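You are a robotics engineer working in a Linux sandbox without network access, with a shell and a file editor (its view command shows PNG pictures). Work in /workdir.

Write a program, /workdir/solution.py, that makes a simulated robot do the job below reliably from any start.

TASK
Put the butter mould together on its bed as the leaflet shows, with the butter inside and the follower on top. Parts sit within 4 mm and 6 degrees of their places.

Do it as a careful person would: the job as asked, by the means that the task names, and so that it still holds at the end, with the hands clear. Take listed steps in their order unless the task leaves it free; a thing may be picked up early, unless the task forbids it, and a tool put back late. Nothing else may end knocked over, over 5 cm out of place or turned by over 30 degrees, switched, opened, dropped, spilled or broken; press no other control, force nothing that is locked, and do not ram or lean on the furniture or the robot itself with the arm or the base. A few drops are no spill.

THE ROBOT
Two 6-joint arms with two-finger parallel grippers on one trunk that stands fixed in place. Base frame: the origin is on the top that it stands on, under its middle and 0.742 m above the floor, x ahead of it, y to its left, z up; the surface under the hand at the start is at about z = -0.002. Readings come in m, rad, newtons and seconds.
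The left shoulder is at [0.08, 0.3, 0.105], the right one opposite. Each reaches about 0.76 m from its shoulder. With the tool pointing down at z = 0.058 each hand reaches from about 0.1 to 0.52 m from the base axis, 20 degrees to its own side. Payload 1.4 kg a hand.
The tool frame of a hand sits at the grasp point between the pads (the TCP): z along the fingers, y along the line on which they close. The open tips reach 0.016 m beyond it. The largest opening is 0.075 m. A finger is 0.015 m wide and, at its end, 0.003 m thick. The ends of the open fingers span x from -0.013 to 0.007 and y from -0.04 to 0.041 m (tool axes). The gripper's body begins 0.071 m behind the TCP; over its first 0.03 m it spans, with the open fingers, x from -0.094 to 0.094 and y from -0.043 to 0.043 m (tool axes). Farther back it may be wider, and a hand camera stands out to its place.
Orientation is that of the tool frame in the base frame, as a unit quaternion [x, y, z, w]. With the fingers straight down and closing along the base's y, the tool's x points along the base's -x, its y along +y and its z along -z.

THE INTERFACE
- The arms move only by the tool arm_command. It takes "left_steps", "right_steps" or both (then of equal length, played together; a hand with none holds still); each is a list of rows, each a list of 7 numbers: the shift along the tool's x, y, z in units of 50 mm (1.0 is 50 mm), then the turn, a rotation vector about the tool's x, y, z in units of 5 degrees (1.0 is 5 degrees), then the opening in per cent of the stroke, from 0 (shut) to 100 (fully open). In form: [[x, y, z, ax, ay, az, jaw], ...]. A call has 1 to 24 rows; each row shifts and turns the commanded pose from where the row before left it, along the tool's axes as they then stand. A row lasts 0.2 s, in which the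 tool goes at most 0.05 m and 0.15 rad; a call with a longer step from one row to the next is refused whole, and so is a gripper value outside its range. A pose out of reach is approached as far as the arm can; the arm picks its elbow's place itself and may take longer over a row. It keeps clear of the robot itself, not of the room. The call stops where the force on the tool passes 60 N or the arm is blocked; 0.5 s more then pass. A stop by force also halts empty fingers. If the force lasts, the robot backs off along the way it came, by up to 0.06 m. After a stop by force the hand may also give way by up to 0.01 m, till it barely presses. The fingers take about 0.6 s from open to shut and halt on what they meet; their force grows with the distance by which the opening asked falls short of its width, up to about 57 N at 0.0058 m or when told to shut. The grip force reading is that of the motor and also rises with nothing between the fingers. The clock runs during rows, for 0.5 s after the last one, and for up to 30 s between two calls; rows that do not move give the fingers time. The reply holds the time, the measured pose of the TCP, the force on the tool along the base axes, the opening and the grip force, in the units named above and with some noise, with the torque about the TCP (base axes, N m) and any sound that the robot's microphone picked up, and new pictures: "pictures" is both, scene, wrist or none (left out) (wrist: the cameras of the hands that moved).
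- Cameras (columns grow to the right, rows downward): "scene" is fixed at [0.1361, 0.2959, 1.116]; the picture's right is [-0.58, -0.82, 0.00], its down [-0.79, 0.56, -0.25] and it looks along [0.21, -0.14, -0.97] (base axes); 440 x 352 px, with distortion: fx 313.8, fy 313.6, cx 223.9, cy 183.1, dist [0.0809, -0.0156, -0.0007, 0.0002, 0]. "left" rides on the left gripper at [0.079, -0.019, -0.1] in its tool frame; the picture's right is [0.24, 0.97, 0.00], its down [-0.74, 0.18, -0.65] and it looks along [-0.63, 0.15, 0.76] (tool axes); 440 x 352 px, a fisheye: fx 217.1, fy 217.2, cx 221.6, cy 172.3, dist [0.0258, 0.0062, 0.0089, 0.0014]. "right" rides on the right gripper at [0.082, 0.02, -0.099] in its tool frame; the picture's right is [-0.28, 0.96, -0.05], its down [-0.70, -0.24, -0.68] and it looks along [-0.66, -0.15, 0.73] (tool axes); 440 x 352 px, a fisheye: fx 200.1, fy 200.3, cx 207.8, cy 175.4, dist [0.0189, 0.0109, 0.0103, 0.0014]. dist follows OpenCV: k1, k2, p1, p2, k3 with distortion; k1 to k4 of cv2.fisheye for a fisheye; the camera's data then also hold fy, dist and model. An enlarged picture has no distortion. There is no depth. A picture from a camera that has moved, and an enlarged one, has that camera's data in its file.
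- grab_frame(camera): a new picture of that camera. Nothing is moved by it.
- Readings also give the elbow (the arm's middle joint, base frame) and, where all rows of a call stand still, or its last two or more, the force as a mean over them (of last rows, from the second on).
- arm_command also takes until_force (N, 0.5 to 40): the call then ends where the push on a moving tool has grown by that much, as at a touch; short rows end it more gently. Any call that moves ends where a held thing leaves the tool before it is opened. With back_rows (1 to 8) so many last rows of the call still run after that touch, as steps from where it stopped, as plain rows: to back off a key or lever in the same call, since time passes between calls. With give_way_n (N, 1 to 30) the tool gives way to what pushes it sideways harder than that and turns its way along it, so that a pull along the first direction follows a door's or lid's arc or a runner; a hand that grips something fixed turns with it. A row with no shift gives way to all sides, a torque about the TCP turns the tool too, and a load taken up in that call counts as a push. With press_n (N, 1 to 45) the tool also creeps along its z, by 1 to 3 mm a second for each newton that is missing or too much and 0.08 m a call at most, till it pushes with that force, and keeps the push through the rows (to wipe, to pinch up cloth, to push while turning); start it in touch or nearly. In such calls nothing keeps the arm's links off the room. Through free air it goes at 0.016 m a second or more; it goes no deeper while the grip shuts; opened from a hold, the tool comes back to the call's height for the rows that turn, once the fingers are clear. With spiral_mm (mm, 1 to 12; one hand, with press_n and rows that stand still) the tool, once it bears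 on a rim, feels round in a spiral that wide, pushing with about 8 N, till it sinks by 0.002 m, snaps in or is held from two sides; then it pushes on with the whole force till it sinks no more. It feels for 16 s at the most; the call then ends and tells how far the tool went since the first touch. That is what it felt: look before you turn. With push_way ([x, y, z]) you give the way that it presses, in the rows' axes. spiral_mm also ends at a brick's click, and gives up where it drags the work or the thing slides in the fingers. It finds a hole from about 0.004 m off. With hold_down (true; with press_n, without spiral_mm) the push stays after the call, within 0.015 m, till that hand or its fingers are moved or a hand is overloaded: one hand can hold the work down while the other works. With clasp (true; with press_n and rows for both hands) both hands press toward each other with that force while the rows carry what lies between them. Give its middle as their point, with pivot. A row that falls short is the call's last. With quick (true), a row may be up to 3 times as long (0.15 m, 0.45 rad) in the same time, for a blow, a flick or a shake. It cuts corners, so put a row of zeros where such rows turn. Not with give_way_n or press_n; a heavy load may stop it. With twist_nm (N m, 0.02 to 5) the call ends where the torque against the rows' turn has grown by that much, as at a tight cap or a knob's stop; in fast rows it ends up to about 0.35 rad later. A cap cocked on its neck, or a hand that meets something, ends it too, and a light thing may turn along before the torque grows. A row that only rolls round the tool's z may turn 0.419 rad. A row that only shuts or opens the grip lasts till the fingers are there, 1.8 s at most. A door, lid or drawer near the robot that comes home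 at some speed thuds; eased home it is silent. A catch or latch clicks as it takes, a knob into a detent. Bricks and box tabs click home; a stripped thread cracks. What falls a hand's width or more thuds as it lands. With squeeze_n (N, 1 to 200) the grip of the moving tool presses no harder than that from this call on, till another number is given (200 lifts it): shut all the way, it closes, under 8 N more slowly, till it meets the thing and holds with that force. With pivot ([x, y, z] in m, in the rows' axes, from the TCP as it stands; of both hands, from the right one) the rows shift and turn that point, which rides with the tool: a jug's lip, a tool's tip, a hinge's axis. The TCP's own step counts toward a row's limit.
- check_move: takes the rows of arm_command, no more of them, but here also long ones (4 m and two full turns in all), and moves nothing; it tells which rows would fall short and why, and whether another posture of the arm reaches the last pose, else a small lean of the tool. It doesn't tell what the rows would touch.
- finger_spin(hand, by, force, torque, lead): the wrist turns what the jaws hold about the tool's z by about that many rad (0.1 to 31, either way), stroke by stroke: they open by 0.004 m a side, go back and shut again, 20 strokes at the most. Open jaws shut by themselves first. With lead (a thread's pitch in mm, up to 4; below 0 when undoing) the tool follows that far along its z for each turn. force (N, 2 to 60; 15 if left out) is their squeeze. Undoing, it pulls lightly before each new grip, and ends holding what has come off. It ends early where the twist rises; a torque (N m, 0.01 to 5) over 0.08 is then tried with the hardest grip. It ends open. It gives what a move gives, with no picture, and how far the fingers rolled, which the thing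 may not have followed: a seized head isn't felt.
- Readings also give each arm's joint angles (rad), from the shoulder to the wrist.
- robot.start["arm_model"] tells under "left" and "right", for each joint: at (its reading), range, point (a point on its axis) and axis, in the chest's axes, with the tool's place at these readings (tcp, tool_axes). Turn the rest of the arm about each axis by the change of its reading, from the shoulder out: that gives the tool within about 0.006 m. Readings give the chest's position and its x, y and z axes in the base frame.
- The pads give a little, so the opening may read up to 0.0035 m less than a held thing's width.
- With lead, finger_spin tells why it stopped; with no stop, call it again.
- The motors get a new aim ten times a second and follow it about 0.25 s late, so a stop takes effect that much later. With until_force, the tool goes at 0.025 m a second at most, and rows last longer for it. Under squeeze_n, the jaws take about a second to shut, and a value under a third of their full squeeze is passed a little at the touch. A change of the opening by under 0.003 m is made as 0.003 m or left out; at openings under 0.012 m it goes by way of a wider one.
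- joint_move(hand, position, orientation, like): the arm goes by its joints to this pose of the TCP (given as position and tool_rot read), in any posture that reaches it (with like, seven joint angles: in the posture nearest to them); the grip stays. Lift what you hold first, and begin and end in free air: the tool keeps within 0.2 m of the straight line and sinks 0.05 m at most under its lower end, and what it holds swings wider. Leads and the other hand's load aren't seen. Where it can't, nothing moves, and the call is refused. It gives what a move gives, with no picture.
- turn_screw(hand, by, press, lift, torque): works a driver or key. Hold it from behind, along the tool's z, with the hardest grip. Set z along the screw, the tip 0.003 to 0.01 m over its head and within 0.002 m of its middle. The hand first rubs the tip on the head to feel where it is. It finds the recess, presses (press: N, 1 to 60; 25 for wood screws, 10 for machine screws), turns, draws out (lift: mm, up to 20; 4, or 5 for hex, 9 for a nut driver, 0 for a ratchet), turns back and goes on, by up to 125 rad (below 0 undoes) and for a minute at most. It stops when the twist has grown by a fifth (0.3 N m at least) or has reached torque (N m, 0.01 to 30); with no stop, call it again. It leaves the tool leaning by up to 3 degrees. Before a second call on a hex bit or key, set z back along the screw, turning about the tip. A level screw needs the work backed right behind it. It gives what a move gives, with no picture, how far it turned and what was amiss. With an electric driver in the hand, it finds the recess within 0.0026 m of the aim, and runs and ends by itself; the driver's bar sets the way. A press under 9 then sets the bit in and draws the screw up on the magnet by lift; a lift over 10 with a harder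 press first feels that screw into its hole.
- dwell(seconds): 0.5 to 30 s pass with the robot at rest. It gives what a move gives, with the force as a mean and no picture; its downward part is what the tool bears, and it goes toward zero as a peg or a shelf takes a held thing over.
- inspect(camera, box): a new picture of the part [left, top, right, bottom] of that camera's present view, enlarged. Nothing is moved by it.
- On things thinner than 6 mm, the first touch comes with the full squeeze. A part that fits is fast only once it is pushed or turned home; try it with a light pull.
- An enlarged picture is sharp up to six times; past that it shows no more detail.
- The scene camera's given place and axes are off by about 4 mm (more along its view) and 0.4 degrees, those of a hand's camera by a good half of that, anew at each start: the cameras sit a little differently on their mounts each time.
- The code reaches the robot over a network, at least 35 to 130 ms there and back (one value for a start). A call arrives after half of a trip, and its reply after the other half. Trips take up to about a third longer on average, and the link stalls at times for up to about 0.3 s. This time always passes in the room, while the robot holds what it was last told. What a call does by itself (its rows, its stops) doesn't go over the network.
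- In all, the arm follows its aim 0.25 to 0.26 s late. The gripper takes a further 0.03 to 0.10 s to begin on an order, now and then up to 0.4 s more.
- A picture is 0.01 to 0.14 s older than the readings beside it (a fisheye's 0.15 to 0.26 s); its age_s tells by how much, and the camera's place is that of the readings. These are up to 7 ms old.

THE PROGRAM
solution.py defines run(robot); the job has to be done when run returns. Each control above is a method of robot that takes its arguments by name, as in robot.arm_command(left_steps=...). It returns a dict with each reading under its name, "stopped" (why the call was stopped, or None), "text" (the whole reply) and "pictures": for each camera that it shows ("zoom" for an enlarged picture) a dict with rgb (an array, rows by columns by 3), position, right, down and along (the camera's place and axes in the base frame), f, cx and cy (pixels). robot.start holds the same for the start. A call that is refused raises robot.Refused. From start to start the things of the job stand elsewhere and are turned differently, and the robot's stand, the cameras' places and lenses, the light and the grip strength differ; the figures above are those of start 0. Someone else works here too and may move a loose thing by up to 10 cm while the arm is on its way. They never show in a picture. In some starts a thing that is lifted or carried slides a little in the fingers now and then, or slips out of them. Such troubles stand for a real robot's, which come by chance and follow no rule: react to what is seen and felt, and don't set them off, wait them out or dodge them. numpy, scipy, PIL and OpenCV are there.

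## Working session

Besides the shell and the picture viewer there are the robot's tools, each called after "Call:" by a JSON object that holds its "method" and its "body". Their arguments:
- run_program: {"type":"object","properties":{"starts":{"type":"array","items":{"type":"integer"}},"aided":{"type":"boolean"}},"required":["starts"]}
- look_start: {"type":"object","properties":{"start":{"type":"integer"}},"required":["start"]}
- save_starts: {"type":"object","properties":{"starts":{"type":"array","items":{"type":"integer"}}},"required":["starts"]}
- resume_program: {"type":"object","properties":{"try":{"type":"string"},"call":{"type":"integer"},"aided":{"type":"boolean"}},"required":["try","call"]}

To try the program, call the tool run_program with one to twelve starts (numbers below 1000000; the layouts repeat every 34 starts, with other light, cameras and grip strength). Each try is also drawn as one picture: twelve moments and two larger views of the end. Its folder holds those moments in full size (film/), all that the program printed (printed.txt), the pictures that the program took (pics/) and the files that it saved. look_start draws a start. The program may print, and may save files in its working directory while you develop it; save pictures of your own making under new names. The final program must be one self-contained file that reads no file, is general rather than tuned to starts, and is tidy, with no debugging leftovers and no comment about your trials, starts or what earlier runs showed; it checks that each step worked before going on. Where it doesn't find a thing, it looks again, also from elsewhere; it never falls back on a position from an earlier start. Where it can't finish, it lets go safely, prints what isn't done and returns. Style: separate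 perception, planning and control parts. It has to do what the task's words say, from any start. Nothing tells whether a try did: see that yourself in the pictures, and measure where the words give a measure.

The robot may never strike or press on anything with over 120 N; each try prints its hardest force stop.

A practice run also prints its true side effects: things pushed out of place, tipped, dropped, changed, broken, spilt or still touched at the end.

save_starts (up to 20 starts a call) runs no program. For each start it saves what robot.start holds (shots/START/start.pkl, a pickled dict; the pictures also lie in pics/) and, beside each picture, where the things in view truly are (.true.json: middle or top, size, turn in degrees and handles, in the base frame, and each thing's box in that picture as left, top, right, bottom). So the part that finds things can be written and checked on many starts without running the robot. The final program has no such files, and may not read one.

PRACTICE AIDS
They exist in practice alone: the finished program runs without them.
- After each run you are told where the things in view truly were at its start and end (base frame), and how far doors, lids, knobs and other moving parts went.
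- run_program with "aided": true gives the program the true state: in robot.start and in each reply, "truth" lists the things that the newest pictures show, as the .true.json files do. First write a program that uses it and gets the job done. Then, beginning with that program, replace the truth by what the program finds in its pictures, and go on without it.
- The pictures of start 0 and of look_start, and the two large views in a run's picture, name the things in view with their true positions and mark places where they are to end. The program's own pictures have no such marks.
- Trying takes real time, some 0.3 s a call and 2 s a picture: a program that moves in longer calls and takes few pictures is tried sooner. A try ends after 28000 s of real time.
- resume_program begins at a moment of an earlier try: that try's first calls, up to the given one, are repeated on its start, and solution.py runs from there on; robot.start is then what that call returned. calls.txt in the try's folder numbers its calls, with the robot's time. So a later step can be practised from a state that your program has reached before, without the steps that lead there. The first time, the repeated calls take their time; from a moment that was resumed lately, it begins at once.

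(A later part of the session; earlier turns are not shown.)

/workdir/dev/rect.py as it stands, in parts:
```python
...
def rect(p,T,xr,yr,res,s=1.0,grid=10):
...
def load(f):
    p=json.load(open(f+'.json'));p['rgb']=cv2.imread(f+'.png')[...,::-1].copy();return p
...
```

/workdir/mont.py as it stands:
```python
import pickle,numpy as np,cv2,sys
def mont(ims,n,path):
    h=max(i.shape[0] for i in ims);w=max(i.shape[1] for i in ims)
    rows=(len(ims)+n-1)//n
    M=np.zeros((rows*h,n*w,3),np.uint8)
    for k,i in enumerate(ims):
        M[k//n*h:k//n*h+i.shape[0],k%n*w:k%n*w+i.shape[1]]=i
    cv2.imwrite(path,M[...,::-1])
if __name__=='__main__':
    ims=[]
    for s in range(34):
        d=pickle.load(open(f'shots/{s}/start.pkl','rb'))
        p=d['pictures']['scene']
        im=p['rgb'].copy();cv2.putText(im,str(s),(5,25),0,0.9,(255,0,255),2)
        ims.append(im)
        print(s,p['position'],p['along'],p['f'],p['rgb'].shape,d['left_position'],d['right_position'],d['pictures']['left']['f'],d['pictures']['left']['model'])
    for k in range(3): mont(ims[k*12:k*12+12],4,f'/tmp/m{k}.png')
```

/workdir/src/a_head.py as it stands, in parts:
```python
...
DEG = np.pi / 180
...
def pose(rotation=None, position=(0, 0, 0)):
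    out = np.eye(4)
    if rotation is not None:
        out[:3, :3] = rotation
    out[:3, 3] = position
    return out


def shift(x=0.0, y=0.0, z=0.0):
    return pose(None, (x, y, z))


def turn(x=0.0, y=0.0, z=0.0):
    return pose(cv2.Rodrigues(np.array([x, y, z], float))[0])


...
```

View /tmp/a.png

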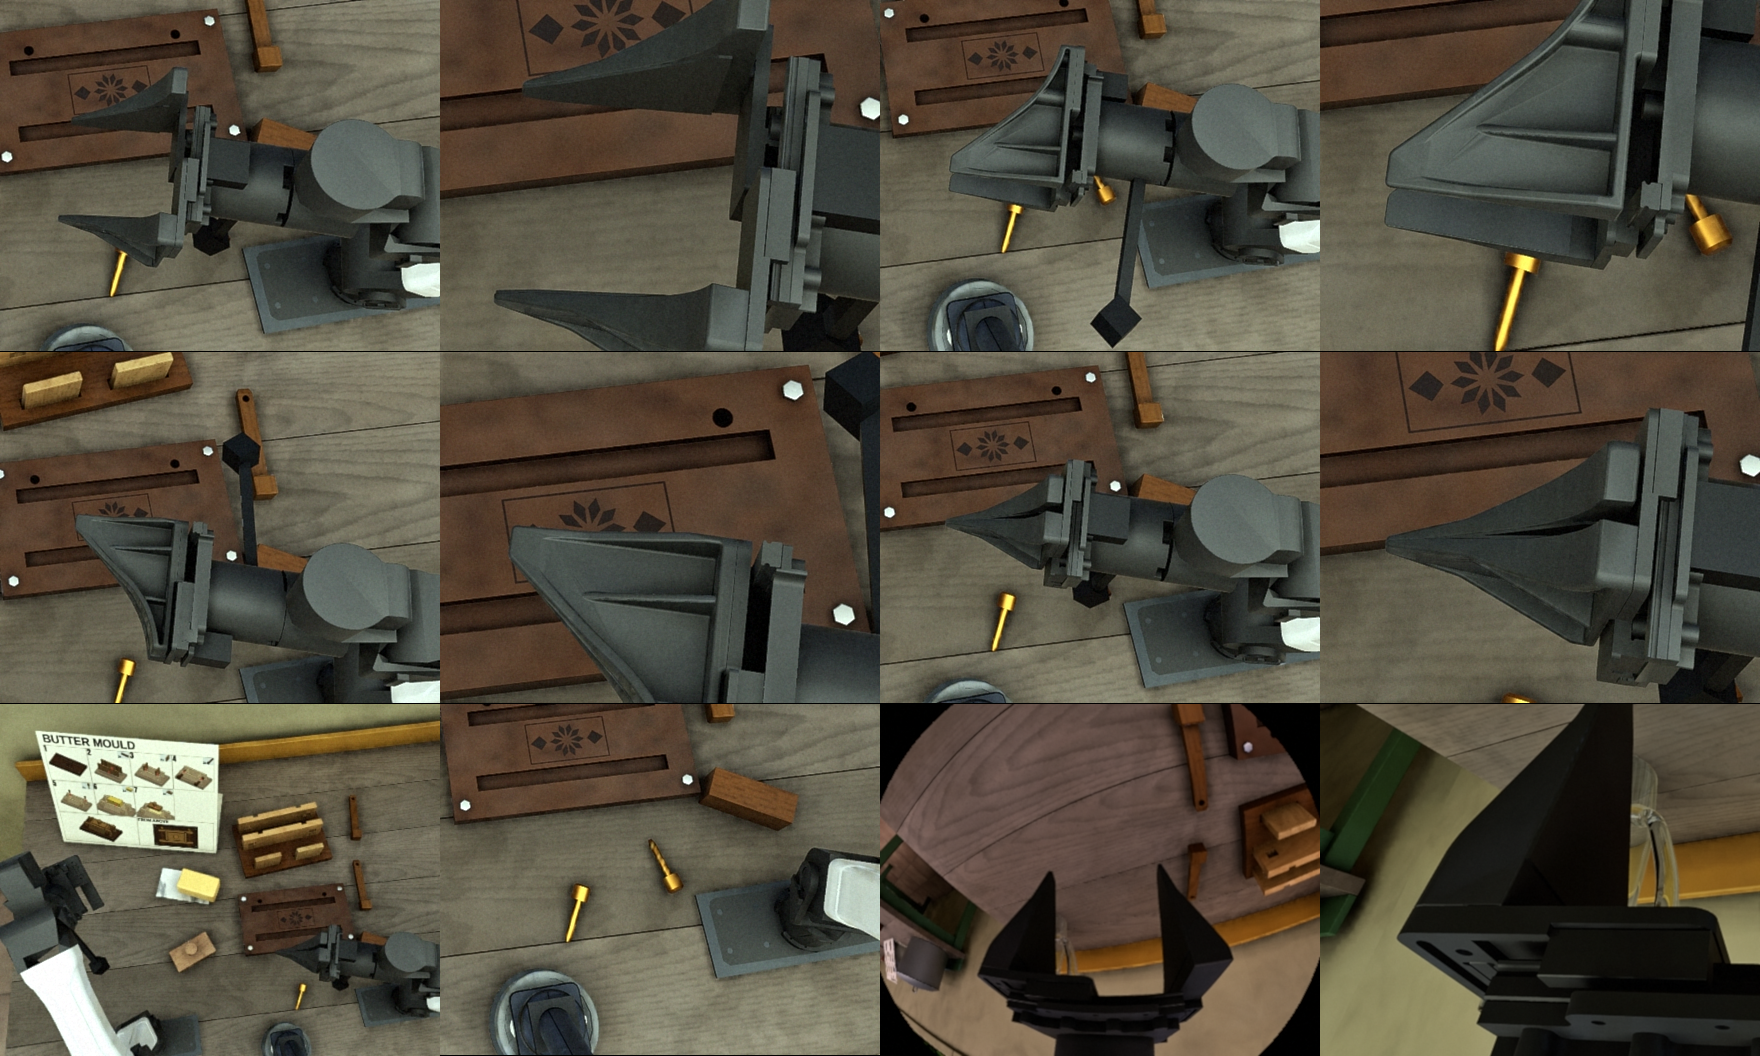

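View /tmp/b.png

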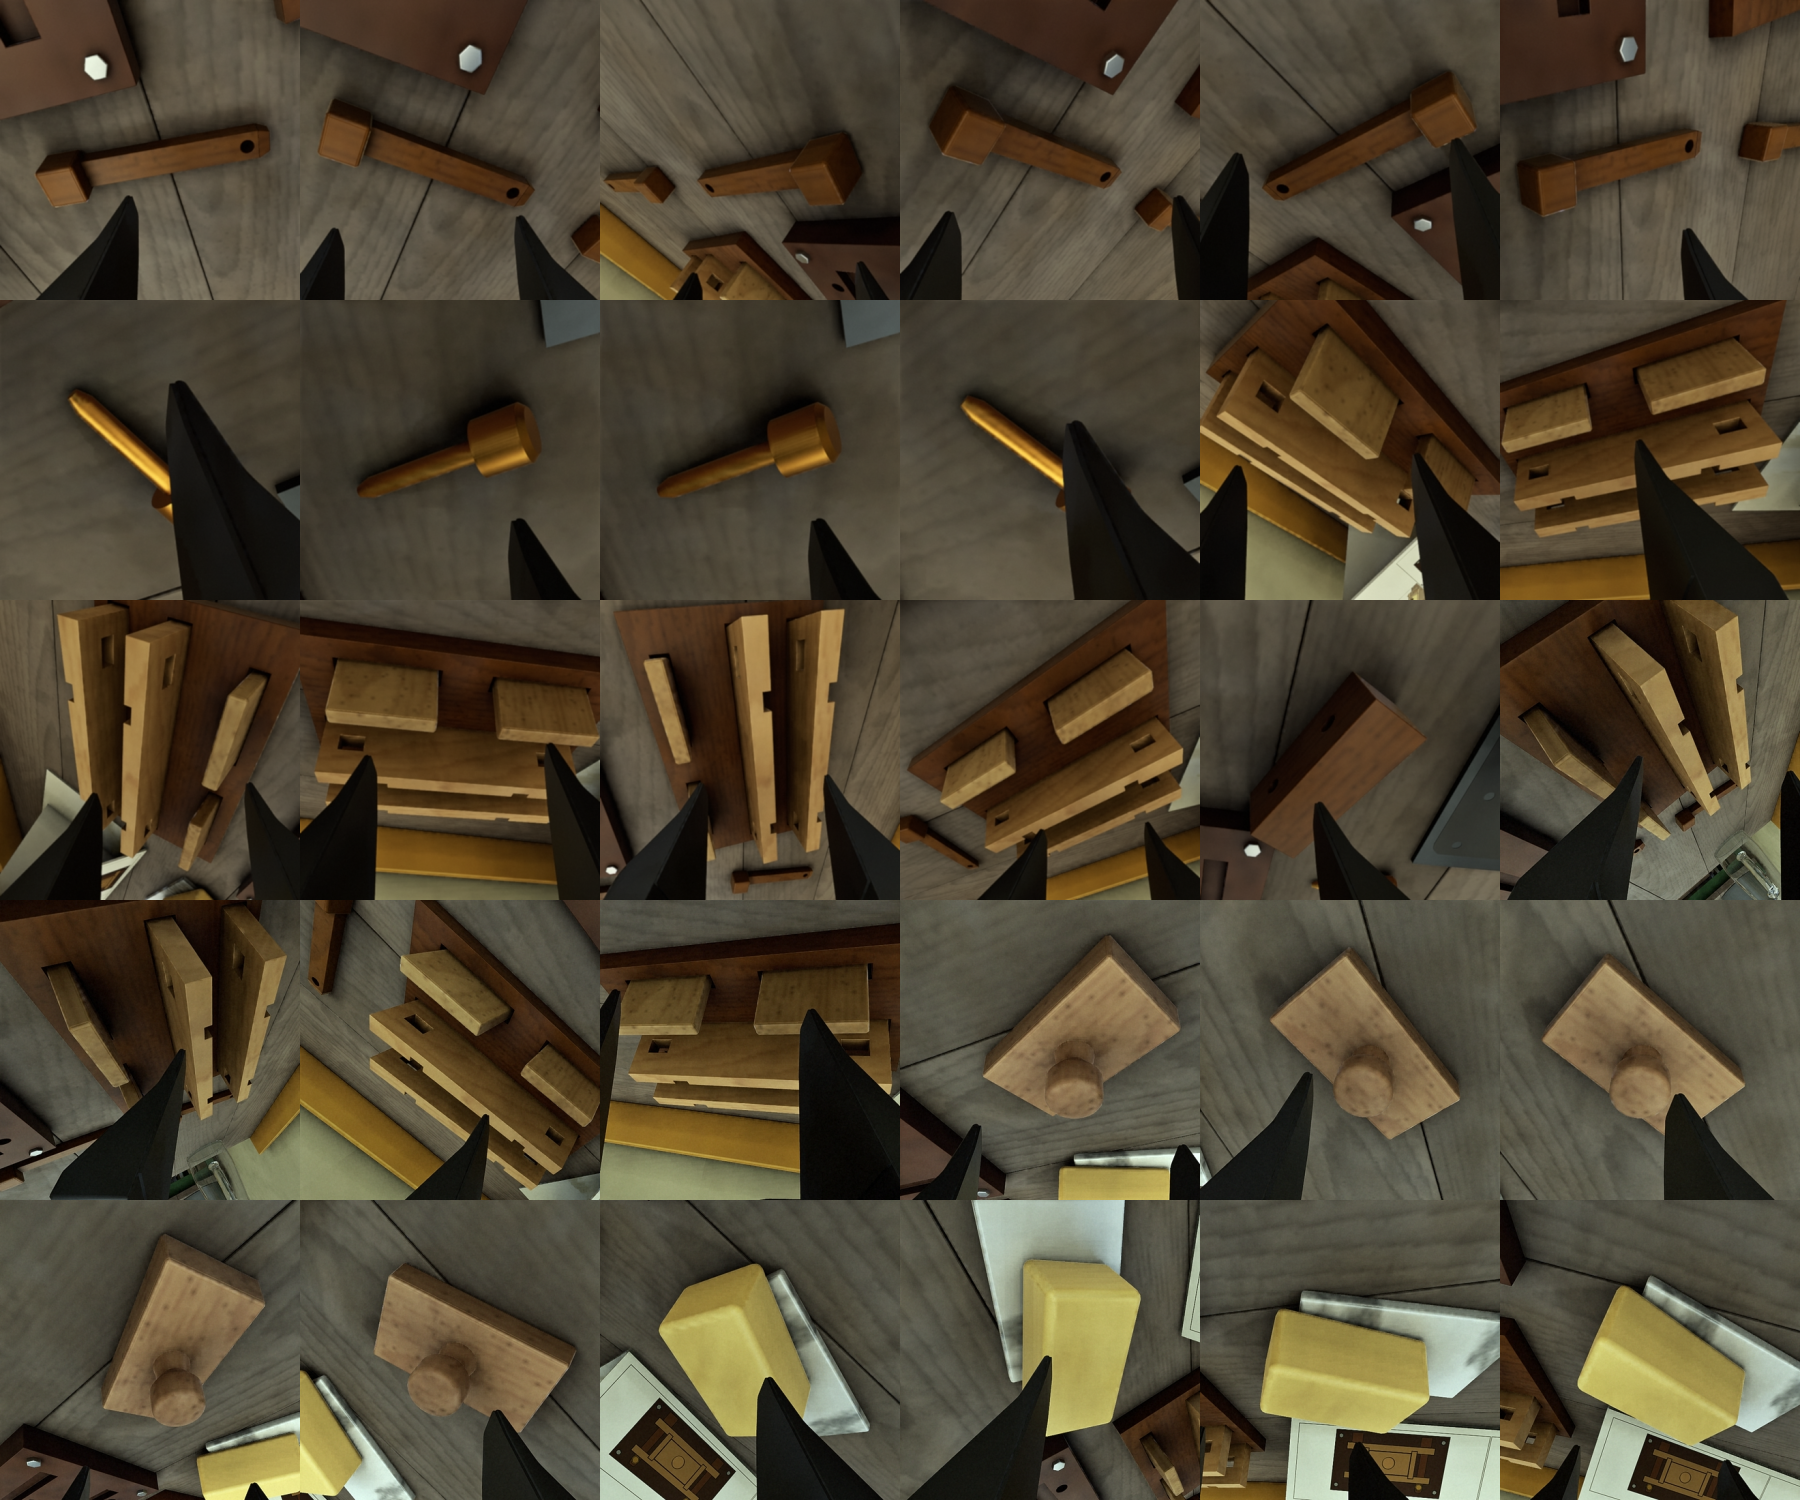

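```bash
cd /workdir; cat > /tmp/t.py <<'E'
import sys;sys.path.insert(0,'dev')
from rect import *
log,st=pickle.load(open('runs/008_start20/log.pkl','rb'))
G=[l for l in log if l['tag']=='grip']
XZ=pose(np.array([[0,1,0],[0,0,1],[1,0,0]]));YZ=pose(np.array([[0,0,-1],[0,1,0],[1,0,0]]))
a=rect(G[4]['pic'],G[4]['read']@XZ,(-230,30),(-110,110),0.45)
b=rect(G[0]['pic'],G[0]['read']@shift(x=-0.044)@YZ,(-230,30),(-110,110),0.45)
c=rect(G[6]['pic'],G[6]['read']@shift(x=-0.044)@YZ,(-230,30),(-110,110),0.45)
s=1.019
d=rect(load('runs/003_start20/pics/010_zoom'),shift(.357,-.274,.008)@turn(z=-5*DEG),(-75,75),(-30,30),0.26,s)
e=rect(load('runs/003_start20/pics/011_zoom'),shift(.103,-.056,.003)@turn(z=-22*DEG),(-37,38),(-15,15),0.13,s,5)
f=rect(G[5]['pic'],G[5]['read']@XZ,(-80,24),(-60,28),0.18)
g=rect([l for l in log if l['tag']=='mast'][0]['pic'],shift(0,0,-.004),(-70,190),(-380,70),0.9,grid=20)
mont([a,b,c,np.vstack([d[:,:570],e[:,:570]]),f,g],3,'/tmp/a.png')
E
python3 /tmp/t.py
```

```text
(no output)
```

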